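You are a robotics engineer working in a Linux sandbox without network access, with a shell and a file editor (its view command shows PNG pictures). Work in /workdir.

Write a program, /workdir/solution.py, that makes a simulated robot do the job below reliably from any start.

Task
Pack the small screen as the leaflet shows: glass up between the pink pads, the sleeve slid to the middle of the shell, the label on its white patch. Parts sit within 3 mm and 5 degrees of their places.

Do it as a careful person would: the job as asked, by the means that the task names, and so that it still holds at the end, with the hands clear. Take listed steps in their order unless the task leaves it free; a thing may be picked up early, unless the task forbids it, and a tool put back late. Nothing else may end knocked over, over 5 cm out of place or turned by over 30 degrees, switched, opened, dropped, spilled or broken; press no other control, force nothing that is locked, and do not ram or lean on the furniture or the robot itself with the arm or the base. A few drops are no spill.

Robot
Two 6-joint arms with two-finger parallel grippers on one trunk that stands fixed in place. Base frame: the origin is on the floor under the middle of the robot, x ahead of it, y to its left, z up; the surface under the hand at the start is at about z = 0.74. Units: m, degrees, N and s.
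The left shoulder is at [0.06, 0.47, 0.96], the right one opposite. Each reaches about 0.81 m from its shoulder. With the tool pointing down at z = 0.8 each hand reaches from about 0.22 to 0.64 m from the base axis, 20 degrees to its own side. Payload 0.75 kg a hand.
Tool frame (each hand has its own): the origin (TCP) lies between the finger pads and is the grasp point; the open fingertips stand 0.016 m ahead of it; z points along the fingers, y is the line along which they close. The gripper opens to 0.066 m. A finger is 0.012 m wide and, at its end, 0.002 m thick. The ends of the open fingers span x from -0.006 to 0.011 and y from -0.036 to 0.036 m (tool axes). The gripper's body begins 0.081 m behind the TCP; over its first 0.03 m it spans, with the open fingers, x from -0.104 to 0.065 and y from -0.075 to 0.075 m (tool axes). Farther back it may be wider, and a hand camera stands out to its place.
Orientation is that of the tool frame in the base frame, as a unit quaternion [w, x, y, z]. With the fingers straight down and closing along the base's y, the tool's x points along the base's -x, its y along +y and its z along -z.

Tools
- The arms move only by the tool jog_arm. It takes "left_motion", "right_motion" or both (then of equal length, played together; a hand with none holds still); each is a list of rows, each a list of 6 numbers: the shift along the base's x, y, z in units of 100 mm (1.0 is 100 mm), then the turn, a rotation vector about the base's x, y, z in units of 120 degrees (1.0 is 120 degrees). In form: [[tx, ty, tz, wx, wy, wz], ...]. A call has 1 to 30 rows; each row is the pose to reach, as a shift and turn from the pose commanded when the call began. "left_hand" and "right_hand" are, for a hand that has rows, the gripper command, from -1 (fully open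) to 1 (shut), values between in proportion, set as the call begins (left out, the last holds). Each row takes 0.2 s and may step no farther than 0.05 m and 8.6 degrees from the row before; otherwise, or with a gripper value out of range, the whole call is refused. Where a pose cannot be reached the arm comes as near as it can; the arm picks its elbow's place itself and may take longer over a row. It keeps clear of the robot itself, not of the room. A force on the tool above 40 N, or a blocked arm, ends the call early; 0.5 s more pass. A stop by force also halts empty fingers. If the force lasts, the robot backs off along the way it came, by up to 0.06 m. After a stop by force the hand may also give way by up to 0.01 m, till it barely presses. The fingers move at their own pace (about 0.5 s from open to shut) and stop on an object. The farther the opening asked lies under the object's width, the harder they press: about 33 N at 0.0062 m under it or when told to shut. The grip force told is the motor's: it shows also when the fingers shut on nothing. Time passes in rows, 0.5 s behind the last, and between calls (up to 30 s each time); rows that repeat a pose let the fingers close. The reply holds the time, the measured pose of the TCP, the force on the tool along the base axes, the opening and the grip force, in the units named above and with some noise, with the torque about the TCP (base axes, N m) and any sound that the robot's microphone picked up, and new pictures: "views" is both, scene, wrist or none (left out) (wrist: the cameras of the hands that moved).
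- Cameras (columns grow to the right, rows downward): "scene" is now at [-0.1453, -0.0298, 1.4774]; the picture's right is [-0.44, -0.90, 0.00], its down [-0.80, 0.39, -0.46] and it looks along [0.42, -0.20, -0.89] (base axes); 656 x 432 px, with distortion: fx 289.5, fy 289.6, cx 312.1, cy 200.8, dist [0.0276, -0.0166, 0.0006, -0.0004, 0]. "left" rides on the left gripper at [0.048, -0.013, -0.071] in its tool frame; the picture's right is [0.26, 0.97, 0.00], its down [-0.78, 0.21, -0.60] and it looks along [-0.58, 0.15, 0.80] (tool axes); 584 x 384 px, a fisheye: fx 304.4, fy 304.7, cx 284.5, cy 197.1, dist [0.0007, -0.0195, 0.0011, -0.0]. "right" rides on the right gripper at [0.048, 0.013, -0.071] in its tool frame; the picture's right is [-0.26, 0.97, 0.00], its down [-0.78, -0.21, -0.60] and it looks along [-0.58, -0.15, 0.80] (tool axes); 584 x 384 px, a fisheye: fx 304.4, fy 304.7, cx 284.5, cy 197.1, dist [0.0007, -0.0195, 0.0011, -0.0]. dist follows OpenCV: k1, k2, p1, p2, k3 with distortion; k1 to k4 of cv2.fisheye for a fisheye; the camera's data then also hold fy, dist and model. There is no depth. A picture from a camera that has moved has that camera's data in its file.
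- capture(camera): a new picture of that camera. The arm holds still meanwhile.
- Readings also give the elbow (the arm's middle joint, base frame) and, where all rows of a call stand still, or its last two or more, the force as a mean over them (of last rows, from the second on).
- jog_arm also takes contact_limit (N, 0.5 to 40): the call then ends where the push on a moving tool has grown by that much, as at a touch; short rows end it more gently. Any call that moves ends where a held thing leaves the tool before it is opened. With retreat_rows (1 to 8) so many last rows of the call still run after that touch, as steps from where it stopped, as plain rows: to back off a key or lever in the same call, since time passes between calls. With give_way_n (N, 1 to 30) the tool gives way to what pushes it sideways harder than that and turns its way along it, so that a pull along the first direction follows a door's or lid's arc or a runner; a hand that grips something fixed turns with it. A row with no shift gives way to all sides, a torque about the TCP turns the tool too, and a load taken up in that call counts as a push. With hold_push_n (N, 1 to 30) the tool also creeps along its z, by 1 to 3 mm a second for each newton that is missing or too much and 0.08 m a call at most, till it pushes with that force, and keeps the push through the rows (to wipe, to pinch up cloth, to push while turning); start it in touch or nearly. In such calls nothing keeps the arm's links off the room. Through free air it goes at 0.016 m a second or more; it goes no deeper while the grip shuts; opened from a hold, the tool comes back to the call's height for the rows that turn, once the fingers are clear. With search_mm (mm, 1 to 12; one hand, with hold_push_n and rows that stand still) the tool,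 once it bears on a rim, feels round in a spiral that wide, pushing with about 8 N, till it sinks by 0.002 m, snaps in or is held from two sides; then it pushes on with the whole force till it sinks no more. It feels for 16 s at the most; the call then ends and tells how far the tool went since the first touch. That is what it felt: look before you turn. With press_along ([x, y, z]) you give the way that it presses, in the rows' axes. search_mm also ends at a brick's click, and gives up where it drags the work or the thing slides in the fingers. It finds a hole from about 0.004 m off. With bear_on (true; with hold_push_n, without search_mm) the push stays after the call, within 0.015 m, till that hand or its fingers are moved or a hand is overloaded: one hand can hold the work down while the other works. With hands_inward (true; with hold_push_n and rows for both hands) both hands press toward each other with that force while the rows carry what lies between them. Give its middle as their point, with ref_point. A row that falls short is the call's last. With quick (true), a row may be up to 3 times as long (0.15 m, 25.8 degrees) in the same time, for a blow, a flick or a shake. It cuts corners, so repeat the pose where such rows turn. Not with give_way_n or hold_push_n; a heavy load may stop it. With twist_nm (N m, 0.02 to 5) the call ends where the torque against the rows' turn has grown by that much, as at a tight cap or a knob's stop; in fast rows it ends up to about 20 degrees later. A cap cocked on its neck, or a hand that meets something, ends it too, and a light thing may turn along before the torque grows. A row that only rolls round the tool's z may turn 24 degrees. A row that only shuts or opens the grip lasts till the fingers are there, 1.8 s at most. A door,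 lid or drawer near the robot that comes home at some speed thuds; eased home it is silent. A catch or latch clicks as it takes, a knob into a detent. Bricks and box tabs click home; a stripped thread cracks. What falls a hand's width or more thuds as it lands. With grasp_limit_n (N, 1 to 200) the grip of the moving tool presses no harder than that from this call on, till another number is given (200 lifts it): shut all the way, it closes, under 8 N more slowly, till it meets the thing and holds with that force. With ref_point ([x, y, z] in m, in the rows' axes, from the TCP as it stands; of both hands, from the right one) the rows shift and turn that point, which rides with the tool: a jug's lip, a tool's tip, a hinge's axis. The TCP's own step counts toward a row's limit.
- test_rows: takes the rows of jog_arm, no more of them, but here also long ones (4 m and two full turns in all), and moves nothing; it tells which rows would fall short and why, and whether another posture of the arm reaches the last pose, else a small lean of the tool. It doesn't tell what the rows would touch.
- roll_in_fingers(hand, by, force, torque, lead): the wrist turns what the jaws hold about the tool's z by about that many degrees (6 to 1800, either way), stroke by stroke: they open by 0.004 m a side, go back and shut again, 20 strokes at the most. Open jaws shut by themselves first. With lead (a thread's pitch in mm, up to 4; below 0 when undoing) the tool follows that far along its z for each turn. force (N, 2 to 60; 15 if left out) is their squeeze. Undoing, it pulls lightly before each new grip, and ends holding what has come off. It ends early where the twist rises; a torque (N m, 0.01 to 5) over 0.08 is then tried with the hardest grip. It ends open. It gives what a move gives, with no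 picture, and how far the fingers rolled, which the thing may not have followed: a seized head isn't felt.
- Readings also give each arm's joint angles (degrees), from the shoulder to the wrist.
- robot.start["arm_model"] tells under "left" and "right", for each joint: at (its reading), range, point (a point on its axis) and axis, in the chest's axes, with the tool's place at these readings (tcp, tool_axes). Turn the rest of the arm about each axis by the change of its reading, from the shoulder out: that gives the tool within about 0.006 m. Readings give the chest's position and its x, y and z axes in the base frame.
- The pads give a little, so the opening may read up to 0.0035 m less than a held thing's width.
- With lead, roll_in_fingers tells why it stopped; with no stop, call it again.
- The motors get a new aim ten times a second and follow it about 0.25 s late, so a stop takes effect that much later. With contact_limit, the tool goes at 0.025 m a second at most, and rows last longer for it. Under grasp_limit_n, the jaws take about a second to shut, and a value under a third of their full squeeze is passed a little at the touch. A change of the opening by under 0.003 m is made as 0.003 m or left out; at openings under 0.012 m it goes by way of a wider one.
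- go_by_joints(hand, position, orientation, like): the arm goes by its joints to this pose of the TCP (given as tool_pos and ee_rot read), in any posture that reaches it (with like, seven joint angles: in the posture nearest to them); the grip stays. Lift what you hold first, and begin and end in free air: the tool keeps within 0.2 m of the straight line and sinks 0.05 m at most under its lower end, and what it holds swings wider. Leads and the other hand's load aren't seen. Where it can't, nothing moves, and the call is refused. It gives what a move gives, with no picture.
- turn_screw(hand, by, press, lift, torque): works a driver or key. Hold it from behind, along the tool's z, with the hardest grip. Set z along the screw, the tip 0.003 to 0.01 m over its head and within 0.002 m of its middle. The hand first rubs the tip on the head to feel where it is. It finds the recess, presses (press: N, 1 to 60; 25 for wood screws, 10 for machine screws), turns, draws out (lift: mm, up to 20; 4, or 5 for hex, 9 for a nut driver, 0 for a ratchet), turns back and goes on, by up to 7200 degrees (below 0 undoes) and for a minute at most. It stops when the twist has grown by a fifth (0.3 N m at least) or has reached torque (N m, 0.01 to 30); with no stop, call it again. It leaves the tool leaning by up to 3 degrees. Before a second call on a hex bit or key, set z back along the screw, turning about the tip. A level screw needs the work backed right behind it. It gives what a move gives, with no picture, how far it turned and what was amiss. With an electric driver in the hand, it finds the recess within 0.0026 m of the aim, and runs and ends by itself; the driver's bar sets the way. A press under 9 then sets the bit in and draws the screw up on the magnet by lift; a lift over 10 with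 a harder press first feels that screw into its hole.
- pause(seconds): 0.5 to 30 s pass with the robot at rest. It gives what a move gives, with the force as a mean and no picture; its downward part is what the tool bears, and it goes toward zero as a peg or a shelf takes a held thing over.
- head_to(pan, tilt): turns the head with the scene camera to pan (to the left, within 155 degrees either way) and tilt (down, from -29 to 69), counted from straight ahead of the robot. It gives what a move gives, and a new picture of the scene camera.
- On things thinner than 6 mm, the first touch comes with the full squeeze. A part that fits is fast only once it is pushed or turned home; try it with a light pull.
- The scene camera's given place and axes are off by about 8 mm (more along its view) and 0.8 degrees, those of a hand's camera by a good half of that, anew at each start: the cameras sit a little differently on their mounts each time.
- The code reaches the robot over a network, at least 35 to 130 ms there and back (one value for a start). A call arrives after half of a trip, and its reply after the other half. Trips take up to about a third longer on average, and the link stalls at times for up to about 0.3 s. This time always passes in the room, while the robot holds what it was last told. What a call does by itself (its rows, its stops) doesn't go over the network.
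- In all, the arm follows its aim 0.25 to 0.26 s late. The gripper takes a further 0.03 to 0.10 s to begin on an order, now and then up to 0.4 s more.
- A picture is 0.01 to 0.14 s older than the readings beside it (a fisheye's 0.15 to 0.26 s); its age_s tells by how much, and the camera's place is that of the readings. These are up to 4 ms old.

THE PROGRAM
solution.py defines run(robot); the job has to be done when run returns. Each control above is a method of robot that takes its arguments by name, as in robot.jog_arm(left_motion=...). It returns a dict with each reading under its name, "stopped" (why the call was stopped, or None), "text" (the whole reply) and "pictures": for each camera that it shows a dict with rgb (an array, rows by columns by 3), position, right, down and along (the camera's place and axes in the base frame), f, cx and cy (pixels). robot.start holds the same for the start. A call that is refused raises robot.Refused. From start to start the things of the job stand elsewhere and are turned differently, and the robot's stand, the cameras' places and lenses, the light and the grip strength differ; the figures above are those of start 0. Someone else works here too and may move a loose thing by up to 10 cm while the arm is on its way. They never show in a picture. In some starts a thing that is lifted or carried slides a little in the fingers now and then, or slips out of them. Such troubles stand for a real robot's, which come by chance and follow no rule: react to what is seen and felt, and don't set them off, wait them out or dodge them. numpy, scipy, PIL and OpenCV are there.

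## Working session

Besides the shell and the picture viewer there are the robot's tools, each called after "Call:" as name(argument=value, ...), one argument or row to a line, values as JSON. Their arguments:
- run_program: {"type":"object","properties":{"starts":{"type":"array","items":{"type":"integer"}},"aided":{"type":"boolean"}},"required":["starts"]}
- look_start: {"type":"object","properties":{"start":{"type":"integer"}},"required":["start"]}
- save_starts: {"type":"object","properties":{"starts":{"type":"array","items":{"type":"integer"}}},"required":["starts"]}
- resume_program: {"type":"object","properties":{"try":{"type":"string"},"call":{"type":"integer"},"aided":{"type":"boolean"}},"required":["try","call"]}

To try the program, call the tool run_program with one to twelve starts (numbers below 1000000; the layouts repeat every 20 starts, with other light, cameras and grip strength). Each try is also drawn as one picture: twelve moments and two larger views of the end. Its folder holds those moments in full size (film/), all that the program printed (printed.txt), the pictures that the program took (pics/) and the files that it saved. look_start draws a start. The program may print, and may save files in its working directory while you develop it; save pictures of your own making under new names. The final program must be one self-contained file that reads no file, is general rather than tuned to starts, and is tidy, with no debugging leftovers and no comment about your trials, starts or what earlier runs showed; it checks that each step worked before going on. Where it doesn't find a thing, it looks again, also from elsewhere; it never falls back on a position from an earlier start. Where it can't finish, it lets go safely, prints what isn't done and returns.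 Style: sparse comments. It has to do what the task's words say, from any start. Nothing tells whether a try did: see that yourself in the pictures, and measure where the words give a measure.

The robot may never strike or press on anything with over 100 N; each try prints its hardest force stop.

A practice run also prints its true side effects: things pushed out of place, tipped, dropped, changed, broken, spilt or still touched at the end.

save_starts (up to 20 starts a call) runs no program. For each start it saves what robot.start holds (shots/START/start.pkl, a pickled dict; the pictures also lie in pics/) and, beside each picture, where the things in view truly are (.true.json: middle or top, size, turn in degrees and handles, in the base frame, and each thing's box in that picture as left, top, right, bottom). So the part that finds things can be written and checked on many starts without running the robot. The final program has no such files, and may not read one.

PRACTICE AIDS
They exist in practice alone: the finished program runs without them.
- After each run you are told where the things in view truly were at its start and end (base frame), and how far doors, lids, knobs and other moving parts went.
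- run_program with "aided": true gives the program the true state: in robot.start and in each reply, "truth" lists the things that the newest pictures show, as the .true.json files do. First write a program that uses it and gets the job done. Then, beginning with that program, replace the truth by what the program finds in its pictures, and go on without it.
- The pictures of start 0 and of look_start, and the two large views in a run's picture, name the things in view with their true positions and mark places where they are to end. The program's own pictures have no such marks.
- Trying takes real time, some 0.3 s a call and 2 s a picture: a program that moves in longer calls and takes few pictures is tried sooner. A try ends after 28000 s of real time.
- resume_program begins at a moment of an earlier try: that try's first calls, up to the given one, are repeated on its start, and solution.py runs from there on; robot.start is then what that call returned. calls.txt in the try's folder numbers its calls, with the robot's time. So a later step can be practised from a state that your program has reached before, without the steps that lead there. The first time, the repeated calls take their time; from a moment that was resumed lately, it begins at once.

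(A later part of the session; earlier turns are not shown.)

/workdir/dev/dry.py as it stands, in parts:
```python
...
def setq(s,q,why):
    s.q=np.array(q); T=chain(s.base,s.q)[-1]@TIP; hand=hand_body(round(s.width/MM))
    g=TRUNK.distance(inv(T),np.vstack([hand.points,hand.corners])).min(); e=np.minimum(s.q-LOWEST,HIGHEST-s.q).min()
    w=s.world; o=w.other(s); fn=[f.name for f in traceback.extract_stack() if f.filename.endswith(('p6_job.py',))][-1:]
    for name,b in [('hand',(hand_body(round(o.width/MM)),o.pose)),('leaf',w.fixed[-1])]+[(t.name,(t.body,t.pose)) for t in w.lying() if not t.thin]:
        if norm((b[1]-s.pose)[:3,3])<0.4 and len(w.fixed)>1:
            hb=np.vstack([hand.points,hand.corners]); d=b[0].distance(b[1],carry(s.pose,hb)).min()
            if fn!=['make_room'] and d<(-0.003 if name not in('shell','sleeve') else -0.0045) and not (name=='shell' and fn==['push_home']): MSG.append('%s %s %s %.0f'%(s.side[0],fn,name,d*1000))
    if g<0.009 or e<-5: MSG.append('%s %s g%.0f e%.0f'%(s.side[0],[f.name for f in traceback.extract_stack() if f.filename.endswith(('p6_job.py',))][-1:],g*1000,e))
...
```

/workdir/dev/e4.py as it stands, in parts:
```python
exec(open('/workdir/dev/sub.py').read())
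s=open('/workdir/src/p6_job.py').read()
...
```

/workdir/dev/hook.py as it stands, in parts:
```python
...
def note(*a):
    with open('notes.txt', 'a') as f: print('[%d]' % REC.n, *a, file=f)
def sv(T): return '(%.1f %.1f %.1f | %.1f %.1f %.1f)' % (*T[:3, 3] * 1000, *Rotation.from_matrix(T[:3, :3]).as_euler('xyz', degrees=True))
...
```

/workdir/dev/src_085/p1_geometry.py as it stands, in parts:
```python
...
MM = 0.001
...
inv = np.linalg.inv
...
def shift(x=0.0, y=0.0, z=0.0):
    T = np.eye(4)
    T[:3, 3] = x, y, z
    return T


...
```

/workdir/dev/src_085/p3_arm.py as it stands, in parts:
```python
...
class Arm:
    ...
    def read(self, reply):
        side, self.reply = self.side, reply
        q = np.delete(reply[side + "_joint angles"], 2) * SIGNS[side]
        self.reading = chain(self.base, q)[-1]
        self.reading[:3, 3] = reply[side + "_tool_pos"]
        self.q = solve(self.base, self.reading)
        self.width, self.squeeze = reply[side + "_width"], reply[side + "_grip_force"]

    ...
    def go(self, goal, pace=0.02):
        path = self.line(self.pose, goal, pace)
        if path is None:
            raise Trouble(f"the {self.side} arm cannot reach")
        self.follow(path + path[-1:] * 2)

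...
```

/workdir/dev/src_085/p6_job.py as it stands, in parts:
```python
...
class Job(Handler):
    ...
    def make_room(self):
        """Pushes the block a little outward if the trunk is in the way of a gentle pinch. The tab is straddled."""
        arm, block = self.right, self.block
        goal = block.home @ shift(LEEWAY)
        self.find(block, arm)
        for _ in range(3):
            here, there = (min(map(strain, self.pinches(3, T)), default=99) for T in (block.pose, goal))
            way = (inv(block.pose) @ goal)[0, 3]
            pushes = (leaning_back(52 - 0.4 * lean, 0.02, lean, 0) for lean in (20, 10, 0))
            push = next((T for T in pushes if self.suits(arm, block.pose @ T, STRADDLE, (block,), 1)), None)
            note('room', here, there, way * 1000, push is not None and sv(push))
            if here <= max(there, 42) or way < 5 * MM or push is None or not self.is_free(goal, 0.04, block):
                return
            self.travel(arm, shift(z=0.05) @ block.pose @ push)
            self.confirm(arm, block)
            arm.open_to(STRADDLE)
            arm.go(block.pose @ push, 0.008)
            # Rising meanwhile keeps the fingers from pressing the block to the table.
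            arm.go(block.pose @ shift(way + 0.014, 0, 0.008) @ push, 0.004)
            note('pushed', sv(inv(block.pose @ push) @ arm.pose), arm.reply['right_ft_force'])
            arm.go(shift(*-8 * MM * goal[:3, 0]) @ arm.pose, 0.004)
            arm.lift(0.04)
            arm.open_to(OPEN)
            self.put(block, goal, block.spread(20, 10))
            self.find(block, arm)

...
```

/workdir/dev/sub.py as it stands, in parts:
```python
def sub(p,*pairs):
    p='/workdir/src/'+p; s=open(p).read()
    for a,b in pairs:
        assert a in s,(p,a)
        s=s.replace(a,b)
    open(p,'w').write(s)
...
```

```bash
cd /workdir; cat src/p3_arm.py
```

```text
# ---------------------------------------------------------------- arms

LINKS = [shift(), shift(0.0595, 0, 0.3), shift(z=0.2), shift(z=0.1), shift(z=0.1047), shift(z=0.095)]
LOWEST, HIGHEST = np.array([[-150, -100, 30, -130, 12, -170], [150, 67, 170, 130, 122, 170]])
SIGNS = {"left": np.array([-1, 1, 1, -1, 1, -1]), "right": np.ones(6)}
DOWN = turn("y", 180)
# An arm's errors: joint offsets, height, the tool's seat, and a rest that changes with posture.
ERRORS = np.r_[2, 0.8, 0.8, 2.5, 2, 2, 1.5 * MM, [MM] * 3, [0.3 * DEG] * 3, [0.6 * MM] * 3, [0.15 * DEG] * 3]
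POSTURAL = slice(13, 19)


def chain(base, q):
    frames = [base]
    for axis, angle, link in zip("zyyzyz", q, LINKS):
        frames.append(frames[-1] @ turn(axis, angle) @ link)
    return frames


def solve(base, T):
    """The joint angles for a tool pose, elbow up; None beyond reach."""
    upper, kink, fore = np.hypot(0.0595, 0.3), np.arctan2(0.0595, 0.3), 0.3
    x, y, z = carry(inv(base) @ T, [0, 0, -0.1997])
    cosine = (x * x + y * y + z * z - upper ** 2 - fore ** 2) / (2 * upper * fore)
    if abs(cosine) > 1:
        return None
    bend = np.arccos(cosine)
    lean = np.arctan2(np.hypot(x, y), z) - np.arctan2(fore * np.sin(bend), upper + fore * cosine)
    q = np.array([np.arctan2(y, x), lean - kink, bend + kink]) / DEG
    R = (turn("z", q[0]) @ turn("y", q[1] + q[2])).T[:3, :3] @ T[:3, :3]
    return np.r_[q, np.array([np.arctan2(R[1, 2], R[0, 2]), np.arccos(R[2, 2]), np.arctan2(R[2, 1], -R[2, 0])]) / DEG]


def sag_and_friction(q):
    """By how many degrees a joint's command has to lead it: always, and in the sense of its motion."""
    frames = chain(np.eye(4), q)
    levers = np.array([np.cross((frames[5] - F)[:3, 3], F[:3, axis])[2] for F, axis in zip(frames, (2, 1, 1, 2, 1, 2))])
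    return (0, 0.28, 0.28, 0, 0, 0) - 3.05 * levers, (0.28, 0.19, 0.17, 0.11, 0.2, 0.22) + np.abs(levers)


def gap_between(A, B):
    """Distance and angle (degrees) between two poses."""
    twist = to_twist(inv(A) @ B)
    return norm(twist[:3]), norm(twist[3:]) / DEG


def is_near(A, B, distance, angle):
    return bool(np.less(gap_between(A, B), (distance, angle)).all())


class Arm:
    """One arm. Its poses are those of the point between the fingertips, where it truly is."""

    def __init__(self, robot, side):
        self.robot, self.side = robot, side
        self.base = shift(*np.add(robot.start["chest position"], robot.start["arm_model"][side]["point"][1]))
        self.errors = np.zeros(len(ERRORS))
        self.read(robot.start)
        self.mount = self.given_mount = inv(self.reading) @ View(robot.start["pictures"][side]).pose
        self.held, self.grip, self.last_look = None, np.eye(4), self.pose
        self.trunk_gap = 11 * MM
        self.anchor()

    def anchor(self):
        """Rows count from the commanded pose, which only an absolute move makes known."""
        self.command = chain(self.base, self.q + sag_and_friction(self.q)[0])[-1]
        orientation = np.roll(Rotation.from_matrix(self.command[:3, :3]).as_quat(), 1)
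        try:
            self.read(self.robot.go_by_joints(hand=self.side, position=self.command[:3, 3].tolist(),
                                              orientation=orientation.tolist()))
        except self.robot.Refused:
            self.command = self.reading

    def read(self, reply):
        side, self.reply = self.side, reply
        q = np.delete(reply[side + "_joint angles"], 2) * SIGNS[side]
        self.reading = chain(self.base, q)[-1]
        self.reading[:3, 3] = reply[side + "_tool_pos"]
        self.q = solve(self.base, self.reading)
        self.width, self.squeeze = reply[side + "_width"], reply[side + "_grip_force"]

    def seat(self, errors):
        return from_twist(errors[7:13]) @ from_twist(errors[POSTURAL]) @ TIP

    def pose_at(self, q, errors=None):
        errors = self.errors if errors is None else errors
        return chain(shift(z=errors[6]) @ self.base, q + errors[:6])[-1] @ self.seat(errors)

    @property
    def pose(self):
        return self.pose_at(self.q)

    @property
    def camera(self):
        return inv(TIP) @ self.mount

    def angles_for(self, T):
        q = solve(shift(z=self.errors[6]) @ self.base, T @ inv(self.seat(self.errors)))
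        return None if q is None else q - self.errors[:6]

    def ease(self, T):
        """The degrees that the joints have to spare at a pose."""
        q = self.angles_for(T)
        return -np.inf if q is None else np.minimum(q - LOWEST, HIGHEST - q).min()

    def keeps_posture(self, A, B):
        """Whether the wrist gets from one pose to the other without swinging round."""
        a, b = self.angles_for(A), self.angles_for(B)
        return a is not None and b is not None and np.abs(a - b).max() < 100

    def picture(self):
        self.read(self.robot.pause(seconds=0.5))
        view = View(self.robot.capture(camera=self.side)["pictures"][self.side])
        view.pose = self.pose @ self.camera
        return view

    def play(self, commands, **options):
        """Sends joint commands as rows of tool poses."""
        poses = [chain(self.base, q)[-1] for q in commands]
        rows = [[*(T - self.command)[:3, 3] * 10, *to_twist(T @ inv(self.command))[3:] / DEG / 120] for T in poses]
        reply = self.robot.jog_arm(**{self.side + "_motion": np.round(rows, 6).tolist()}, **options)
        self.read(reply)
        self.command = poses[-1]
        if reply["stopped"] or "out of reach" in reply["text"]:
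            self.trunk_gap += 4 * MM * ("body" in reply["text"])
            self.anchor()
            raise Trouble(f"the {self.side} arm was stopped: {reply['stopped'] or 'out of reach'}")

    def follow(self, path, **options):
        """Runs through joint angles. A joint that need not move keeps its command."""
        commands, before = [solve(self.base, self.command)], self.q
        for q in path:
            sag, friction = sag_and_friction(q)
            moved = np.abs(q - before) > 0.06
            command = np.where(moved, q + sag + 0.9 * friction * np.sign(q - before), commands[-1])
            distance, angle = gap_between(chain(self.base, commands[-1])[-1], chain(self.base, command)[-1])
            commands += list(np.linspace(commands[-1], command, 2 + int(max(distance / 0.045, angle / 7.5)))[1:])
            before = np.where(moved, q, before)
        for i in range(1, len(commands), 20):
            self.play(commands[i:i + 20], **options)

    def trace(self, poses):
        path = [self.angles_for(T) for T in poses]
        if any(q is None for q in path):
            raise Trouble(f"the {self.side} arm cannot reach")
        self.follow(path + path[-1:])

    def line(self, start, goal, pace):
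        """Joint angles along a straight line of the fingertips, or None."""
        a, b = self.angles_for(start), self.angles_for(goal)
        if a is None or b is None:
            return None
        swing = max(np.abs(b - a).max(), gap_between(start, goal)[1])
        count = int(np.ceil(1.5 * max(gap_between(start, goal)[0] / pace, swing / min(6.5, pace * 400), 0.1)))
        path = []
        for s in np.linspace(0, 1, count + 1)[1:]:
            s = s * s * (3 - 2 * s)
            T = self.pose_at(a + s * (b - a))
            T[:3, 3] = (start + s * (goal - start))[:3, 3]
            path.append(self.angles_for(T))
        return None if any(q is None for q in path) else path

    def go(self, goal, pace=0.02):
        path = self.line(self.pose, goal, pace)
        if path is None:
            raise Trouble(f"the {self.side} arm cannot reach")
        self.follow(path + path[-1:] * 2)

    def lift(self, height):
        """Goes straight up. An arm at full stretch also draws back a little."""
        back = unit((self.base - self.pose)[:3, 3]) * 0.005 * (self.q[2] < LOWEST[2])
        self.go(shift(*back) @ shift(z=height) @ self.pose, 0.008)

    def relaxed(self):
        """The command that leaves no joint straining against its friction. The wrist has a little play."""
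        free, play = self.q + sag_and_friction(self.q)[0], np.repeat((0, 0.25), 3)
        return np.clip(solve(self.base, self.command), free - play, free + play)

    def levers(self, point=(0, 0, 0)):
        """How a point of the hand moves for each degree of the three big joints."""
        return slopes(lambda d: carry(self.pose_at(self.q + np.r_[d, 0, 0, 0]), point), 3)[1]

    def nudge(self, miss):
        """Moves joints by a little. The wrist goes in jerks, so it rests unless it is asked to move."""
        command, (sag, friction) = solve(self.base, self.command), sag_and_friction(self.q)
        slack = np.maximum(0.75 * friction - np.sign(miss) * (command - self.q - sag), 0)
        command = command + 0.75 * miss + np.sign(miss) * slack
        command[3:] = np.where(miss == 0, self.relaxed(), command)[3:]
        self.play([command] * 2)

    def shove(self, way):
        """Adds a small shift to the command, which the hand follows once friction gives."""
        self.play([solve(self.base, self.command) + np.r_[np.linalg.solve(self.levers(), way), 0, 0, 0]] * 2)

    def settle(self, goal, within, point=(0, 0, 0), axes=np.eye(3), angles=(0.9, 0.9, 0.25)):
        """Creeps in free air until a point of the hand is in place, within limits (mm) along the axes."""
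        limits = np.multiply(within, MM)
        for attempt in range(25):
            wrist = np.r_[(self.angles_for(goal) - self.q)[3:5], to_twist(inv(self.pose) @ goal)[5] / DEG]
            wrist[np.abs(wrist) < np.multiply(angles, 1 if attempt < 8 else 3)] = 0
            off = inv(axes) @ (carry(goal, point) - carry(self.pose, point))
            if wrist.any():
                self.nudge(np.r_[0, 0, 0, wrist])
            elif (np.abs(off) > limits).any():
                miss = np.linalg.solve(self.levers(point), axes @ np.where(np.abs(off) > limits / 2, off, 0))
                self.nudge(np.r_[np.where(np.abs(miss) > 0.025, miss, 0), 0, 0, 0])
            else:
                return

    def sink(self, depth):
        """Commands the fingertips lower by the shoulder alone, which keeps them on a smooth arc."""
        shoulder, (sag, friction), count = np.arange(6) == 1, sag_and_friction(self.q), int(depth / (1.5 * MM)) + 1
        start = np.where(shoulder, np.maximum(solve(self.base, self.command), self.q + sag + 0.7 * friction),
                         self.relaxed())
        step = shoulder * -depth / self.levers()[2, 1]
        self.play([start + step * min(1, (i + 1) / count) for i in range(min(count + 1, 30))])

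    def sink_to(self, height):
        for _ in range(4):
            depth = self.pose[2, 3] - height
            if depth < 0.6 * MM:
                return
            self.sink(max(0.7 * depth, depth - 1.5 * MM))

    def press(self, height, beyond):
        """Comes down on a surface. The soft joints make about a newton of each millimetre beyond it."""
        self.sink_to(height + 3.5 * MM)
        self.sink(max(self.pose[2, 3] - height, 0) + beyond)

    def open_to(self, width, force=200, lower=0.0):
        """Moving fingers shake the joints loose, so these are relieved meanwhile, or asked to sink a little."""
        if min(width, self.width) > OPEN - MM:
            return
        command = self.relaxed() - (np.arange(6) == 1) * lower / self.levers()[2, 1]
        grip = {self.side + "_hand": 1 - 2 * width / OPEN}
        self.play([command] * (3 if force > 20 else 1), grasp_limit_n=force, **grip)
        if force <= 20:
            self.read(self.robot.pause(seconds=2))
```

```bash
cd /workdir; python - <<'E'
exec(open('/workdir/dev/sub.py').read())
sub('p6_job.py',("""            arm.go(block.pose @ shift(way + 0.014, 0, 0.008) @ push, 0.004)
            note('pushed', sv(inv(block.pose @ push) @ arm.pose), arm.reply['right_ft_force'])
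""","""            for beyond in (0, 0.007, 0.014):
                if (inv(block.pose) @ arm.pose - push)[0, 3] < way - 3 * MM:
                    arm.go(block.pose @ shift(way + beyond, 0, 0.008) @ push, 0.004)
                    note('pushed', sv(inv(block.pose @ push) @ arm.pose), arm.reply['right_ft_force'])
"""))
E
./build.sh dev/hook.py; cat src/p1_geometry.py src/p5_task.py
```

```text
2087 solution.py
"""Packs the small screen: pad, screen and pad into the shell, the sleeve over it, the label on top.

Parts are located by fitting their outlines to the hand cameras' pictures. The same fits calibrate
the arms' joint offsets, and the fingers in view calibrate the cameras' mounts.
"""
import collections
import contextlib
import functools
import itertools

import cv2
import numpy as np
from scipy.optimize import linprog
from scipy.spatial import ConvexHull
from scipy.spatial.transform import Rotation

MM = 0.001
DEG = np.pi / 180
TABLE_Z = 0.74
inv = np.linalg.inv
norm = np.linalg.norm


class Trouble(Exception):
    """A step that cannot go on as planned."""


# ---------------------------------------------------------------- geometry

def shift(x=0.0, y=0.0, z=0.0):
    T = np.eye(4)
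    T[:3, 3] = x, y, z
    return T


def turn(axis, degrees):
    c, s = np.cos(degrees * DEG), np.sin(degrees * DEG)
    i, j = {"x": (1, 2), "y": (2, 0), "z": (0, 1)}[axis]
    T = np.eye(4)
    T[i, i], T[i, j], T[j, i], T[j, j] = c, -s, s, c
    return T


HALF_TURN = turn("z", 180)


def flat(x, y, yaw, z=TABLE_Z):
    return shift(x, y, z) @ turn("z", yaw)


def yaw_of(T):
    return np.arctan2(T[1, 0], T[0, 0]) / DEG


def tilt_of(T):
    return np.arccos(np.clip(T[2, 2], -1, 1)) / DEG


def from_twist(x):
    T = shift(*x[:3])
    T[:3, :3] = cv2.Rodrigues(np.array(x[3:], float))[0]
    return T


def to_twist(T):
    return np.r_[T[:3, 3], Rotation.from_matrix(T[:3, :3]).as_rotvec()]


def carry(T, points):
    return np.asarray(points) @ T[:3, :3].T + T[:3, 3]


def unit(v):
    return v / (norm(v, axis=-1, keepdims=True) + 1e-12)


def slopes(f, size, step=1e-6):
    """Value and Jacobian of f at zero."""
    value = f(np.zeros(size))
    return value, np.array([(f(step * d) - value) / step for d in np.eye(size)]).T


def box(x0, x1, y0, y1, z0, z1):
    return np.array(list(itertools.product((x0, x1), (y0, y1), (z0, z1))), float)


def rounded(half_x, half_y, radius, z0, z1):
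    cut = radius * 0.6
    return np.vstack([box(-half_x, half_x, cut - half_y, half_y - cut, z0, z1),
                      box(cut - half_x, half_x - cut, -half_y, half_y, z0, z1)])


class Body:
    """Convex pieces (corners in mm, each with a colour) and points along their edges."""

    def __init__(self, pieces, gap=3):
        self.planes, points, tangents = [], [], []
        self.colours = np.array([colour for _, colour in pieces] + [GROUND])
        self.corners = np.vstack([corners for corners, _ in pieces]) * MM
        for corners, _ in pieces:
            hull = ConvexHull(corners)
            planes = np.unique(hull.equations.round(6), axis=0)
            self.planes.append(planes * [1, 1, 1, MM])
            touch = np.abs(corners @ planes[:, :3].T + planes[:, 3]) < 0.01
            for i, j in itertools.combinations(hull.vertices, 2):
                edge = corners[j] - corners[i]
                if (touch[i] & touch[j]).sum() > 1 and norm(edge) > 4.5:
                    n = int(np.ceil(norm(edge) / gap))
                    points += [corners[i] + edge * (k + 0.5) / n for k in range(n)]
                    tangents += [unit(edge)] * n
        self.points, self.tangents = np.array(points) * MM, np.array(tangents)

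    def cast(self, T, rays):
        """Depth and colour where the rays of a camera meet the body, which it sees at T."""
        eye, rays = inv(T)[:3, 3], rays @ T[:3, :3]
        depths = []
        for planes in self.planes:
            rate = rays @ planes[:, :3].T + 1e-12
            t = -(planes[:, :3] @ eye + planes[:, 3]) / rate
            enter, leave = np.where(rate < 0, t, 0).max(1), np.where(rate > 0, t, FAR).min(1)
            depths.append(np.where(enter < leave, enter, FAR + 1))
        depths = np.array(depths + [np.full(len(rays), FAR)])
        return depths.min(0), self.colours[depths.argmin(0)]

    def distance(self, T, points):
        """A lower bound of the distance of the points from the body at T."""
        local = carry(inv(T), points)
        return np.min([(local @ p[:, :3].T + p[:, 3]).max(-1) for p in self.planes], axis=0)


# ---------------------------------------------------------------- the things, each with its origin under its middle

FAR = 9.0
GROUND, GREY, PINK, DARK, BLACK, NAVY, LINER, WHITE, FILLING = range(9)
FLOOR, PAD_H, SCREEN_H, SHELL_H, SLEEVE_H, BLOCK_H = np.array([2, 4, 3.6, 14, 17.2, 45.2]) * MM
SHELL_HALF, SLEEVE_HALF, LABEL_HALF, LABEL_FREE = np.array([56.8, 48, 25, 36]) * MM


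def shell_body(level):
    """The shell, filled up to a level."""
    pieces = [(box(-16.9, 16.9, -24.3, 24.3, 0, 1.7), GREY)]
    if level > FLOOR:
        pieces.append((box(-49.9, 49.9, -25.3, 25.3, 1.6, level / MM), FILLING))
    nose = np.vstack([box(49.8, 52.6, -28.13, 28.13, 0, 14), box(56.85, 56.85, -25.7, 25.7, 4, 11.7)[:4]])
    for end in (1, -1):
        pieces += [(nose * [end, 1, 1], GREY), (box(16.9, 49.8, -25.2, 25.2, 0, 1.7) * [end, 1, 1], GREY)]
        pieces += [(box(16.9, 49.8, 25.2, 28.13, 0, 14) * [end, side, 1], GREY) for side in (1, -1)]
    return Body(pieces)


def pad_body(width):
    return Body([(box(-49, 49, -width / MM / 2, width / MM / 2, 2.2, 3), PINK)], gap=2)


def sleeve_body(width):
    scale = [1, width / MM / 59.7, 1]
    return Body([(box(-48, 48, -29.85, 29.85, 0, 17) * scale, DARK),
                 (box(-28.9, 28.9, -18.1, 18.1, 16, 17.02) * scale, WHITE)])


SHELL, SLEEVE = shell_body(FLOOR), sleeve_body(0.0597)
# The pads' and the screen's edges are rounded, so their outlines lie a little below their tops.
PAD = pad_body(0.049)
SCREEN = Body([(rounded(49, 24.4, 5, 2.3, 2.6), BLACK), (box(-37.25, 37.25, -24.42, 24.42, 2.28, 2.62), NAVY)], gap=2)
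# No finger gets under a thin part.
BULKS = dict.fromkeys((PAD, SCREEN), Body([(box(-49, 49, -24.5, 24.5, -20, 3.6), DARK)]))
SQUEEZED = {PAD: pad_body, SLEEVE: sleeve_body}
REST = Body([(box(-65.2, 65.2, -145, 145, 0, 3.5), DARK)]
            + [(box(x - 3.5, x + 3.5, -139.5, 139.5, 3.5, 14), DARK) for x in (-27, 27)], gap=5)
BLOCK = Body([(np.vstack([rounded(34.7, 34.7, 2.8, 1.6, 43), box(-32, 32, -32, 32, 0, 45)]), DARK),
              (box(-33, 32.8, -30, 30, 44, 45.1), LINER), (box(-52, -2, -13, 13, 45.05, 45.3), WHITE)])
# The label's origin is where it is pinched.
LABEL = Body([(box(-14, 36, -13, 13, -0.1, 0.1), GREY)], gap=1.5)
LEAFLET = Body([(np.vstack([box(0, 200, -215, 215, 0, 1), box(135, 160, -215, 215, 268, 269)]), WHITE)], gap=50)
TRUNK = Body([(box(-300, 165, -630, 630, 755, 835), DARK)]
             + [(box(-30, 135, y - 75, y + 75, 835, 915), DARK) for y in (-470, 470)], gap=500)

TIP = shift(3.5 * MM, 0, 15.7 * MM)
OPEN = 0.066


@functools.lru_cache(None)
def hand_body(opening):
    """The gripper about its fingertips, for an opening in mm."""
    tip = np.vstack([box(-2, 9, 0, 2, 16, 16)[::2], box(-24, 24, 0, 22, -42, -42)[::2]])
    pieces = [piece + [0, opening / 2, 0] for piece in (tip, box(-25, 30, 0, 26, -78, -36))]
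    pieces += [piece * [1, -1, 1] for piece in pieces]
    pieces += [box(-23, 23, -76, 76, -102, -76), box(-36, 28, -32, 32, -225, -100),
               box(-110, -36, -25, 25, -132, -93), box(22, 65, -27, 27, -90, -62)]
    return Body([(piece - TIP[:3, 3] / MM, DARK) for piece in pieces], gap=14)


@functools.lru_cache(None)
def finger_shade(opening):
    """What the fingers may hide from their own camera."""
    tip = np.vstack([box(-3, 10, -0.7, 3, 17, 17)[::2], box(-27, 28, 0, 30, -50, -50)[::2], [[20, 23, -30]]])
    pieces = [piece + [0, opening / 2, 0] for piece in (tip, box(-20, 30, 0, 42, -80, -32))]
    return Body([(piece * [1, side, 1], DARK) for piece in pieces for side in (1, -1)], gap=100)


# ---------------------------------------------------------------- handling

# For gripping a thing by its long sides: its width in the grip, the opening to ask for, the most force,
# the fingertips' heights and their places along it (mm).
Grip = collections.namedtuple("Grip", "width opening force heights places")
GRIPS = {PAD: Grip(0.046, 0.046, 5, (-2.5, -1, 0.4, 1.8), (3, 20, -14)),
         SCREEN: Grip(0.049, 0, 10, (-2.5, -1, 0.4, 1.8), (3, 20, -14)),
         SHELL: Grip(0.056, 0, 10, (4, 6), (26, -26)), SLEEVE: Grip(0.059, 0, 6, (4,), (10, -20))}


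def side_grasp(along, height, lean, flip=0):
    """A pose of the fingertips on a thing; along counts toward the camera, as does a positive lean."""
    return turn("z", flip) @ shift(-along * MM, 0, height + 4 * MM * abs(np.sin(lean * DEG))) @ turn("y", -lean) @ DOWN


def side_grasps(thing, places=None):
    grip = GRIPS[thing.kind]
    return [side_grasp(along, height * MM, lean, flip) for along in places or grip.places
            for lean in (0, 10, -10, 20, -20, 30, -30) for height in grip.heights for flip in (0, 180)]


def holds(arm, thing):
    return arm.width > GRIPS[thing.kind].width - 5 * MM and arm.squeeze > 0.4


class Handler(World):
    """Picking things up and setting them down."""

    def suits(self, arm, T, width, but, margin):
        """Whether a hand has room at a pose, and reach there and above. The margin is for joints and trunk."""
        return (min(arm.ease(T), arm.ease(shift(z=0.03) @ T)) > margin
                and self.room(arm, T, width, but, self.scenery(*but), margin * MM) > 0)

    def can_grip(self, arm, thing, grasp, opening, margin):
        """Whether the fingers have room both open and closed on a thing."""
        return all(self.suits(arm, thing.pose @ grasp, width, (thing,), margin)
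                   for width in (opening, GRIPS[thing.kind].width + 2 * MM))

    def plan_move(self, thing, goal, but=(), arms=None, margin=1):
        """An arm, a grasp and a goal (the one given or its half turn) that suit both ends of a move."""
        for arm, grasp in itertools.product(arms or self.by_distance(thing.pose), side_grasps(thing)):
            if self.can_grip(arm, thing, grasp, OPEN, margin):
                for there in (goal, goal @ HALF_TURN):
                    if self.suits(arm, there @ grasp, OPEN, (thing, *but), margin):
                        return arm, grasp, there
        return None

    def confirm(self, arm, thing, *also):
        """Measures a thing again, which has to be about where it was."""
        before = thing.pose
        if not self.look(arm, thing, *also) or not is_near(before, thing.pose, 0.015, 12):
            raise Trouble(f"the {thing.name} is not where it was")

    @staticmethod
    def poise(arm, goal, within, height):
        """Comes to rest so high above a pose, on the shoulder's arc through it."""
        way = arm.levers()[:, 1]
        above = shift(*way * height / way[2]) @ goal
        arm.go(above, 0.006)
        arm.settle(above, (within, within, 2), axes=np.c_[np.eye(3)[:, :2], unit(way)])

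    def descend(self, arm, goal, within, height=3 * MM):
        self.poise(arm, goal, within, height)
        arm.sink_to(goal[2, 3])

    def clasp(self, arm, thing, grasp, landmark, opening=OPEN):
        self.park(self.other(arm))
        arm.open_to(OPEN)
        for height in (0.05, 0.025):
            self.travel(arm, shift(z=height) @ thing.pose @ grasp)
            self.confirm(arm, landmark)
        arm.open_to(opening)
        self.descend(arm, thing.pose @ grasp, 1.5 if opening == OPEN else 0.8)
        # The fingers would ride over a thin part's edge, unless they bear on what it lies on.
        grip, shallow = GRIPS[thing.kind], thing.thin and self.room(arm, shift(z=-3 * MM) @ arm.pose, but=(thing,)) < 0
        if shallow:
            arm.sink(2 * MM)
        arm.open_to(grip.opening, grip.force, 2.5 * MM * shallow)
        if abs(arm.width - grip.width) > 5 * MM:
            raise Trouble(f"the {thing.name} is not between the fingers")

    def take(self, arm, thing, grasp):
        self.clasp(arm, thing, grasp, thing)
        seat = inv(thing.pose) @ arm.pose
        seat[1, 3] = 0
        arm.held, arm.grip, thing.home = thing, inv(seat), thing.pose
        if thing.kind in SQUEEZED:
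            thing.body = SQUEEZED[thing.kind](arm.width)
        arm.lift(0.012)
        self.check_load(arm)

    def check_load(self, arm):
        """Measures the load, and gives it up if it is no longer between the fingers."""
        thing, before = arm.held, arm.grip
        seen = self.track_load(self.picture(arm), arm)
        if not (gap_between(before, arm.grip)[0] < 6 * MM and (seen or holds(arm, thing))):
            raise Trouble(f"the {thing.name} has slipped")

    def release(self, arm, width):
        self.let_go(arm)
        arm.open_to(width)
        arm.lift(0.03)

    def set_down(self, arm, goal):
        thing = arm.held
        self.travel(arm, shift(z=0.012) @ goal @ inv(arm.grip), 0.025)
        self.look(arm, thing)
        self.descend(arm, shift(z=0.3 * MM) @ goal @ inv(arm.grip), 1, 5 * MM)
        self.release(arm, OPEN)

    def move(self, thing, goal):
        """Carries a thing to a place on the table."""
        plan = self.plan_move(thing, goal)
        if plan is None:
            raise Trouble(f"no hand can move the {thing.name}")
        arm, grasp, goal = plan
        self.take(arm, thing, grasp)
        self.set_down(arm, goal)
        self.confirm(arm, thing)

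    def clear_hands(self):
        """Puts back what the hands still hold, and lifts them clear."""
        for arm in self.arms:
            if arm.held and arm.held.kind in GRIPS and holds(arm, arm.held):
                self.set_down(arm, arm.held.home)
            elif arm.held and arm.held.kind in GRIPS:
                self.let_go(arm, 50)
            if not arm.held and arm.width > 0.04:
                arm.open_to(OPEN)
            if not arm.held and arm.pose[2, 3] < TABLE_Z + 0.03:
                arm.lift(0.03)
        for arm in self.arms:
            if not arm.held:
                arm.open_to(OPEN)
```

```bash
cd /workdir; cat src/p4_world.py
```

```text
# ---------------------------------------------------------------- what is known of the room

TABLE_AREA = (0.17, 0.72, -0.62, 0.6)
VIEWS = ((0.11, 0), (0.18, 50), (0.18, -50))
HEIGHTS = (0, 0.02, 0.032, 0.05, 0.075, 0.11, 0.16, 0.22)
DETOURS = ((0, 0), (0, 0.05), (0.05, 0), (0.05, 0.1))
AROUND = ((0, 0), (4, 0), (-4, 0), (0, 4), (0, -4))
KINDS = {"rest": REST, "pad": PAD, "screen": SCREEN, "shell": SHELL, "sleeve": SLEEVE, "block": BLOCK, "label": LABEL}


class Thing:
    def __init__(self, name, kind, slot):
        self.name, self.look, self.slot = name, kind, slot
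        self.kind = self.body = KINDS[kind]
        self.thin = kind in ("pad", "screen")
        self.pose = self.home = None

    def spread(self, place, yaw):
        return spread_of(place, place, *((8, 6) if self.thin else (0.1, 0.05)), yaw)


class World:
    """A Kalman filter over both arms' errors and the things' poses, and moves that keep clear of them."""

    def __init__(self, robot):
        self.robot = robot
        self.left, self.right = self.arms = [Arm(robot, side) for side in ("left", "right")]
        size = len(ERRORS)
        for i, arm in enumerate(self.arms):
            arm.slot = np.arange(size) + i * size
        names = ("rest", "block", "first pad", "second pad", "screen", "shell", "sleeve", "label")
        self.things = {name: Thing(name, name.split()[-1], np.arange(6) + 2 * size + 6 * i)
                       for i, name in enumerate(names)}
        self.cov = np.diag(np.r_[ERRORS, ERRORS, np.ones(6 * len(names))] ** 2)
        self.fixed, self.last_view = [(TRUNK, np.eye(4))], None

    def put(self, thing, pose, spread):
        thing.pose = pose
        self.cov[thing.slot] = self.cov[:, thing.slot] = 0
        self.cov[np.ix_(thing.slot, thing.slot)] = spread

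    def let_go(self, arm, by=2):
        """What a hand held stays where the hand believed it to be."""
        thing, arm.held = arm.held, None
        pose = arm.pose @ arm.grip
        _, H = slopes(lambda x: to_twist(inv(pose) @ arm.pose_at(arm.q, arm.errors + x) @ arm.grip), len(ERRORS))
        if not thing.thin:
            pose, H[2:5] = flat(*pose[:2, 3], yaw_of(pose)), 0
        cross = H @ self.cov[arm.slot]
        self.cov[thing.slot], self.cov[:, thing.slot] = cross, cross.T
        self.cov[np.ix_(thing.slot, thing.slot)] = cross[:, arm.slot] @ H.T + thing.spread(by, by)
        thing.pose, thing.body = pose, thing.kind if thing.kind in SQUEEZED else thing.body

    def loosen(self, thing, by):
        """Allows for a thing having slid by so many millimetres and degrees."""
        self.cov[np.ix_(thing.slot, thing.slot)] += spread_of(by, by, 0, 0, by)

    def lying(self, *but):
        return [t for t in self.things.values()
                if t.pose is not None and t not in but and all(t is not arm.held for arm in self.arms)]

    def other(self, arm):
        return self.left if arm is self.right else self.right

    def scenery(self, *but):
        return self.fixed + [(t.body, t.pose) for t in self.lying(*but)]

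    def bodies(self, arm, *but):
        """Everything with a known shape, apart from an arm and what it holds."""
        found = self.scenery(*but)
        for other in self.arms:
            if other is not arm:
                found.append((hand_body(round(other.width / MM)), other.pose))
                if other.held and other.held not in but:
                    found.append((other.held.body, other.pose @ other.grip))
        return found

    # ------------------------------------------------------------ seeing

    def picture(self, arm):
        distance, angle = gap_between(arm.last_look, arm.pose)
        kept, slot = np.exp(-distance / 0.15 - angle / 60), arm.slot[POSTURAL]
        arm.errors[POSTURAL] *= kept
        self.cov[slot] *= kept
        self.cov[:, slot] *= kept
        self.cov[slot, slot] += (1 - kept ** 2) * ERRORS[POSTURAL] ** 2
        arm.last_look = arm.pose
        self.last_view = arm.picture()
        self.other(arm).read(arm.reply)
        return self.last_view

    def aim(self, view, arm, thing, *but):
        """Prepares a view for looking at one thing: its camera's pose and what stands in the way."""
        view.pose = arm.pose @ arm.camera
        bodies = self.bodies(arm, thing, *but) + [(finger_shade(round(arm.width / MM)), arm.pose @ inv(TIP))]
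        if arm.held and arm.held is not thing:
            bodies.append((arm.held.body, arm.pose @ arm.grip))
        view.blockers = [(body, inv(view.pose) @ T) for body, T in bodies]

    def relative(self, arm, thing, x):
        camera = arm.pose_at(arm.q, arm.errors + x[:-6]) @ arm.camera
        return inv(camera) @ thing.pose @ from_twist(x[-6:])

    def expect(self, arm, thing):
        """A thing's pose in the camera, and how uncertain that is."""
        slots = np.r_[arm.slot, thing.slot]
        guess = self.relative(arm, thing, np.zeros(len(slots)))
        _, H = slopes(lambda x: to_twist(inv(guess) @ self.relative(arm, thing, x)), len(slots))
        return guess, H @ self.cov[np.ix_(slots, slots)] @ H.T

    def absorb(self, arm, thing, fit, limit=np.inf):
        """Takes a fit into the filter, unless it disagrees with it beyond the limit."""
        slots, measured = np.r_[arm.slot, thing.slot], fit.T @ from_twist(fit.rest)
        ray = inv(measured)[:3, 3]
        # Glare on the glass can shift one of the screen's edges.
        depth, tilt = (0.015, 2) if thing.kind is SCREEN else (0.003, 0.15)
        noise = 4 * inv(fit.information + inv(spread_of(300, 300, 300, 100, 100))) + spread_of(0.1, 0.1, 0.1, tilt, 0.1)
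        noise[:3, :3] += depth ** 2 * np.outer(ray, ray)
        x = np.zeros(len(self.cov))
        for _ in range(3):
            miss, H = slopes(lambda d: to_twist(inv(measured) @ self.relative(arm, thing, x[slots] + d)), len(slots))
            S = H @ self.cov[np.ix_(slots, slots)] @ H.T + noise
            gain, news = self.cov[:, slots] @ H.T @ inv(S), H @ x[slots] - miss
            x = gain @ news
        self.surprise = news @ inv(S) @ news  #dev
        if news @ inv(S) @ news > limit:
            return False
        self.cov -= gain @ S @ gain.T
        self.cov = (self.cov + self.cov.T) / 2
        for each in self.arms:
            each.errors = each.errors + x[each.slot]
        for each in self.things.values():
            if each.pose is not None:
                each.pose = each.pose @ from_twist(x[each.slot])
        return True

    def track(self, view, arm, thing, wanted):
        """Measures a thing where it is expected."""
        guess, spread = self.expect(arm, thing)
        if np.sqrt(spread[0, 0] + spread[1, 1]) > 10 * MM:
            return False
        spread = 4 * spread + spread_of(1, 1, 0.5, 0.5, 1)
        if spread[0, 0] + spread[1, 1] > (3 * MM) ** 2:
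            guess = slide_search(view, thing.body, guess, 10 * MM, 6)
        fit = Fit(view, thing.body, guess, spread)
        return fit.good and (wanted or fit.quality > 0.85 and fit.count > 30) and self.absorb(arm, thing, fit, 40)

    def track_load(self, view, arm):
        """Measures how a thing sits between the fingers, where it may have slid and swung."""
        self.aim(view, arm, arm.held)
        body, guess = arm.held.body, inv(view.pose) @ arm.pose @ arm.grip
        spread = np.diag(np.r_[np.array([3, 0.6, 3]) * MM, np.array([1, 4, 1]) * DEG] ** 2)
        if not arm.held.thin:
            spread = spread_of(1.5, 0.6, 0.3, 0.4, 1)
        fits = []
        for drop, swing in itertools.product((0, 4), (0, 8, -8, 16, -16)) if arm.held.thin else [(0, 0)]:
            start = guess @ shift(z=-drop * MM) @ turn("y", swing)
            fits.append(Fit(view, body, slide_search(view, body, start, 10 * MM, 0) if swing else start, spread,
                            (12, 8, 5, 3, 2, 2)))
            if fits[-1].good and fits[-1].quality > 0.92:
                break
        fit = max(fits, key=lambda f: f.good * f.quality)
        if fit.good:
            arm.grip = inv(arm.pose) @ view.pose @ fit.T
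        return fit.good

    def places(self, view, thing, area, least):
        """Where in an area the picture looks like the thing, and no twin of it is known to be."""
        yaws = range(-90, 91, 6) if thing.look == "block" else range(0, 180, 6)
        twins = [t.pose[:2, 3] for t in self.lying(thing) if t.look == thing.look]
        return [flat(x, y, yaw, TABLE_Z + thing.thin * 0.01)
                for score, x, y, yaw in candidates(view, thing.look, area, 3, yaws)
                if score > least and all(norm(twin - (x, y)) > 0.045 for twin in twins)]

    def resting(self, thing, T):
        """How a thin part comes to lie at a pose's place: as low as the things under it allow."""
        eye, place = shift(*T[:2, 3], 3), T[:3, 3]
        for _ in range(2):
            points = carry(T, np.mgrid[-48:48:49j, -24:24:25j, 0:1].reshape(3, -1).T * MM)
            rays = unit(points - eye[:3, 3])
            depth = np.min([body.cast(inv(eye) @ there, rays)[0] for body, there in self.scenery(thing)], 0)
            heights = np.maximum(eye[2, 3] + depth * rays[:, 2], TABLE_Z)
            along, across = (points - place).T[:2].T.dot(flat(0, 0, yaw_of(T))[:2, :2]).T
            z, pitch, roll = linprog([1, 0, 0], -np.c_[np.ones(len(rays)), along, across], -heights, bounds=(-1, 1)).x
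            T = flat(*place[:2], yaw_of(T), z) @ turn("y", -np.arctan(pitch) / DEG) @ turn("x", np.arctan(roll) / DEG)
        return T

    def search(self, view, arm, thing):
        """Looks for a thing anywhere in the picture."""
        x, y = carry(view.pose, [0, 0, 0.15])[:2]
        for pose in self.places(view, thing, (x - 0.22, x + 0.22, y - 0.22, y + 0.22), 0.45):
            if thing.pose is not None and thing.look != "block" and pose[:2, 0] @ thing.pose[:2, 0] < 0:
                pose = pose @ HALF_TURN
            starts, spread = [pose], spread_of(8, 8, 8, 5, 6)
            if thing.thin:
                starts = [self.resting(thing, pose @ shift(dx * MM, dy * MM)) for dx, dy in AROUND]
                spread = spread_of(8, 8, 2, 2, 6)
            fits = [(Fit(view, thing.body, slide_search(view, thing.body, inv(view.pose) @ T, 10 * MM, 6), spread,
                         (9, 7, 5, 3, 2, 2)), T) for T in starts]
            for f, T in fits: note('      hyp', sv(T), 'q %.2f n %d' % (f.quality, f.count), sv(view.pose @ f.T))  #dev
            merits = [fit.good * fit.quality - gap_between(T, view.pose @ fit.T)[1] / 200 for fit, T in fits]
            fit, pose = fits[np.argmax(merits)]
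            if fit.good and fit.count > 30:
                if thing.thin:
                    self.put(thing, pose, spread_of(50, 50, 1.5, 2, 20))
                elif thing.pose is not None and self.absorb(arm, thing, fit, 25):
                    return True
                else:
                    self.put(thing, pose, thing.spread(50, 20))
                return self.absorb(arm, thing, fit)
        return False

    def look(self, arm, *wanted):
        """Takes a picture and measures what it shows. Tells whether the wanted things were among it."""
        view, missing = self.picture(arm), []
        if arm.held in wanted and not self.track_load(view, arm):
            missing.append(arm.held)
        for thing in self.lying(*wanted) + [t for t in wanted if t is not arm.held]:
            self.aim(view, arm, thing)
            if thing.pose is not None:
                middle = carry(inv(view.pose), thing.pose[:3, 3])
                near = norm(middle) < 0.3 and view.within(view.pixels(middle), -60)
                if (near or thing in wanted) and self.track(view, arm, thing, thing in wanted):
                    continue
            if thing in wanted and not self.search(view, arm, thing):
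                self.loosen(thing, 3)
                if thing.pose is None or not self.track(view, arm, thing, True):
                    missing.append(thing)
        return not missing

    def refine(self, arm, thing):
        """Measures a hand's load against the little that shows of a thing under it."""
        view = self.picture(arm)
        self.track_load(view, arm)
        self.aim(view, arm, thing)
        guess, spread = self.expect(arm, thing)
        fit = Fit(view, thing.body, guess, 4 * spread + spread_of(1, 1, 0.3, 0.2, 0.3), (5, 3, 2, 2))
        return fit.quality > 0.7 and self.absorb(arm, thing, fit, 25)

    def calibrate(self, arm):
        """Finds the camera's seat from the fingers in its pictures."""
        for yaw in (0, 40, -40):
            arm.go(self.parking(arm) @ turn("z", yaw), 0.04)
            shots = []
            for width in (0.045, 0.02, OPEN):
                arm.open_to(width)
                shots.insert(0, (arm.picture(), arm.width))
            mount, quality = fit_mount(shots, arm.given_mount)
            if quality > 0.7:
                arm.mount = mount
                return
        raise Trouble(f"the {arm.side} camera does not show its fingers")

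    # ------------------------------------------------------------ moving

    @staticmethod
    def parking(arm):
        return shift(0.27, 0, 0.01) @ arm.base @ DOWN

    def room(self, arm, T, width=None, but=(), bodies=None, wary=0.0):
        """The clearance that a hand, with its load, has to spare at a pose."""
        hand = hand_body(round((arm.width if width is None else width) / MM))
        local = np.vstack([hand.points, hand.corners])
        need = np.minimum(0.1 * norm(local * [1, 0, 1], axis=1) - 0.5 * MM, 0.01)
        if arm.held and arm.held not in but:
            load = carry(arm.grip, arm.held.body.points[::3])
            local, need = np.vstack([local, load]), np.r_[need, np.full(len(load), 4 * MM)]
        points = carry(T, local)
        spare = min((points[:, 2] - TABLE_Z - need).min() + 1.5 * MM, 0.66 - np.abs(points[:, 1]).max())
        for body, there in self.bodies(arm, *but) if bodies is None else bodies:
            body = BULKS.get(body, body)
            if body.distance(there, T[:3, 3]) < 0.28:
                spare = min(spare, (body.distance(there, points) - need).min(),
                            hand.distance(T, carry(there, body.corners)).min())
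        # The robot keeps clear of its trunk by its own reckoning.
        q = arm.angles_for(T)
        reckoned = T if q is None else chain(arm.base, q)[-1] @ TIP
        return min(spare, TRUNK.distance(inv(reckoned), local).min() - arm.trunk_gap - wary)

    def is_clear(self, arm, start, goal):
        path, least = arm.line(start, goal, 0.025), min(-4, arm.ease(arm.pose) - 3)
        return bool(path) and all(self.room(arm, T) > 3 * MM and arm.ease(T) > least
                                  for T in [start, *map(arm.pose_at, path)])

    def route(self, arm, goal):
        """Stops that lead up as far as needed, across, and down; round about, where the hand has no room to turn."""
        detours = [shift(ahead, -inward * np.sign(arm.base[1, 3])) for ahead, inward in DETOURS]
        for first, last, height in itertools.product(detours, detours, HEIGHTS):
            start, end = (shift(z=max(TABLE_Z + height - T[2, 3], 0)) @ T for T in (arm.pose, goal))
            stops = [start, first @ start, last @ end, end]
            if (arm.keeps_posture(arm.pose, start) and arm.keeps_posture(end, goal)
                    and all(self.is_clear(arm, *leg) for leg in zip(stops, stops[1:]))):
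                return stops + [goal]
        return None

    def travel(self, arm, goal, pace=0.04):
        stops = self.route(arm, goal)
        if stops is None:
            raise Trouble(f"the {arm.side} arm has no free way")
        for T in stops:
            if not is_near(arm.pose, T, 3 * MM, 0.75):
                arm.go(T, pace)

    def park(self, arm):
        self.travel(arm, self.parking(arm))

    def viewpoint(self, arm, point, height, yaw, bodies=None):
        """A pose in reach, near the given yaw, from which a point is seen between the fingers."""
        outward = np.arctan2(*(point - arm.base[:3, 3])[1::-1]) / DEG
        for lean, swing in itertools.product((0, 15, 30, 45), (0, 30, -30, 60, -60, 90, -90)):
            T = (shift(*point) @ turn("z", outward) @ turn("y", -lean) @ turn("z", yaw + swing - outward)
                 @ shift(-0.35 * height, 0, height) @ DOWN)
            if arm.ease(T) > 4 and self.room(arm, T, bodies=bodies) > 0.015:
                return T
        return None

    def view_from(self, arm, point, height, yaw, *wanted):
        self.park(self.other(arm))
        T = self.viewpoint(arm, point, height, yaw)
        if T is None:
            return False
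        self.travel(arm, T)
        return self.look(arm, *wanted)

    def by_distance(self, T):
        return sorted(self.arms, key=lambda arm: norm((T - arm.base)[:2, 3]))

    def survey(self, *wanted):
        """Rough places of things, from the head's camera."""
        for arm in self.arms:
            if not arm.held:
                self.park(arm)
        view = View(self.robot.head_to(pan=0, tilt=52)["pictures"]["scene"])
        view.blockers = [(body, inv(view.pose) @ T) for body, T in self.bodies(None, *self.things.values())]
        if len(self.fixed) == 1:
            score, x, y, yaw = candidates(view, "leaflet", (0.4, 0.76, -0.4, 0.4), 1, range(-72, 73, 4), 5 * MM)[0]
            if score > 0.6:
                self.fixed.append((LEAFLET, flat(x, y, yaw)))
                view.blockers.append((LEAFLET, inv(view.pose) @ flat(x, y, yaw)))
        for thing in wanted:
            thing.pose = None
        for thing in wanted:
            for pose in self.places(view, thing, TABLE_AREA, 0.64)[:1]:
                self.put(thing, pose, thing.spread(20, 6))

    def find(self, thing, by=None):
        """Measures a thing from above: where it was, around there, then wherever it may be."""
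        last = thing.pose
        for _ in range(2):
            if thing.pose is not None:
                nearest, point = self.by_distance(thing.pose)[0], thing.pose[:3, 3].copy()
                for arm, (height, yaw) in itertools.product(dict.fromkeys((by or nearest, nearest)), VIEWS):
                    if self.view_from(arm, point, height, yaw, thing):
                        return
            self.survey(thing)
        for x, y in itertools.product((0.26, 0.45), np.arange(-0.5, 0.55, 0.2)):
            if self.view_from(self.by_distance(shift(x, y))[0], np.array([x, y, TABLE_Z]), 0.2, 0, thing):
                return
        self.put(thing, last, thing.spread(20, 10))
        raise Trouble(f"the {thing.name} is nowhere to be seen")
```

Call:
run_program(
  starts=[120,124,126],
)

```text
start 120: the program ran to its end; ended at 746 s after 502 calls; force stops 0; side effects: none; picture: runs/086_start120/film.png
truly, at the start (base frame, m): moulded screen shell middle [0.388, -0.142, 0.747], turned -178.0 degrees; foam pad middle [0.439, 0.03, 0.756], turned 17.0 degrees; small phone screen middle [0.41, 0.121, 0.756], turned 17.0 degrees; foam pad middle [0.382, 0.212, 0.756], turned 17.0 degrees; card sleeve middle [0.432, -0.275, 0.749], turned -21.0 degrees; sleeve label middle [0.295, -0.397, 0.785], turned 20.0 degrees; label block middle [0.32, -0.388, 0.762], turned -70.0 degrees; ribbed pad rest middle [0.41, 0.121, 0.747], turned -73.0 degrees; sleeve leaflet middle [0.68, -0.004, 0.873], turned -80.0 degrees
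truly, at the end (base frame, m): moulded screen shell middle [0.357, -0.087, 0.748], turned 115.0 degrees; foam pad middle [0.357, -0.086, 0.752], turned -65.0 degrees; card sleeve middle [0.356, -0.086, 0.749], turned 115.0 degrees; sleeve label middle [0.356, -0.083, 0.757], turned 116.0 degrees; label block middle [0.36, -0.373, 0.762], turned -70.0 degrees; ribbed pad rest middle [0.41, 0.121, 0.747], turned -73.0 degrees
label (2.5 -1.0 -0.0 | -0.0 0.0 -0.0)
label (2.5 -1.0 -0.0 | -0.0 0.0 -0.0)

start 124: the program ran to its end; ended at 795 s after 483 calls; force stops 0; side effects: none; picture: runs/086_start124/film.png
truly, at the start (base frame, m): moulded screen shell middle [0.437, -0.071, 0.747], turned -48.0 degrees; foam pad middle [0.436, 0.07, 0.756], turned 12.0 degrees; small phone screen middle [0.416, 0.162, 0.756], turned 12.0 degrees; foam pad middle [0.395, 0.255, 0.756], turned 12.0 degrees; card sleeve middle [0.284, -0.12, 0.749], turned -118.0 degrees; sleeve label middle [0.31, -0.373, 0.785], turned -10.0 degrees; ribbed pad rest middle [0.416, 0.162, 0.747], turned -78.0 degrees; label block middle [0.337, -0.378, 0.762], turned -100.0 degrees; sleeve leaflet middle [0.672, -0.158, 0.873], turned -77.0 degrees
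truly, at the end (base frame, m): moulded screen shell middle [0.358, -0.07, 0.748], turned 119.0 degrees; foam pad middle [0.357, -0.069, 0.752], turned -61.0 degrees; card sleeve middle [0.358, -0.07, 0.749], turned 119.0 degrees; sleeve label middle [0.359, -0.071, 0.757], turned 120.0 degrees; label block middle [0.371, -0.384, 0.762], turned -100.0 degrees; ribbed pad rest middle [0.416, 0.162, 0.747], turned -78.0 degrees
label (-1.0 -0.2 0.0 | 0.0 0.0 1.0)
label (-1.0 -0.2 -0.0 | 0.0 0.0 1.0)

start 126: the program ran to its end; ended at 1208 s after 803 calls; force stops 2, the hardest at 40 N; side effects: none; picture: runs/086_start126/film.png
truly, at the start (base frame, m): moulded screen shell middle [0.348, -0.098, 0.747], turned 144.0 degrees; foam pad middle [0.326, 0.077, 0.756], turned -14.0 degrees; small phone screen middle [0.349, 0.17, 0.756], turned -14.0 degrees; foam pad middle [0.372, 0.262, 0.756], turned -14.0 degrees; card sleeve middle [0.454, -0.276, 0.749], turned -82.0 degrees; sleeve label middle [0.307, -0.394, 0.785], turned 1.0 degrees; ribbed pad rest middle [0.349, 0.17, 0.747], turned -104.0 degrees; label block middle [0.334, -0.393, 0.762], turned -89.0 degrees; sleeve leaflet middle [0.614, -0.058, 0.873], turned -92.0 degrees
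truly, at the end (base frame, m): moulded screen shell middle [0.313, -0.061, 0.748], turned -52.0 degrees; small phone screen middle [0.313, -0.062, 0.749], turned 128.0 degrees; foam pad middle [0.313, -0.062, 0.752], turned 128.0 degrees; card sleeve middle [0.313, -0.062, 0.749], turned 128.0 degrees; sleeve label middle [0.312, -0.061, 0.757], turned 128.0 degrees; label block middle [0.37, -0.393, 0.762], turned -89.0 degrees; ribbed pad rest middle [0.349, 0.17, 0.747], turned -104.0 degrees
Trying again, since the right arm was stopped: stopped in row 10 (right hand): the force on the tool passed its limit at 40 N (the readings are from after the stop); the commanded pose is now the measured one.
Trying again, since the right arm was stopped: stopped in row 9 (right hand): the force on the tool passed its limit at 40 N (the readings are from after the stop); the commanded pose is now the measured one.
Trying again, since the screen does not lie in the shell.
label (1.0 -0.0 -0.0 | -0.0 0.0 0.0)
label (1.0 0.0 -0.0 | 0.0 0.0 -0.0)
```

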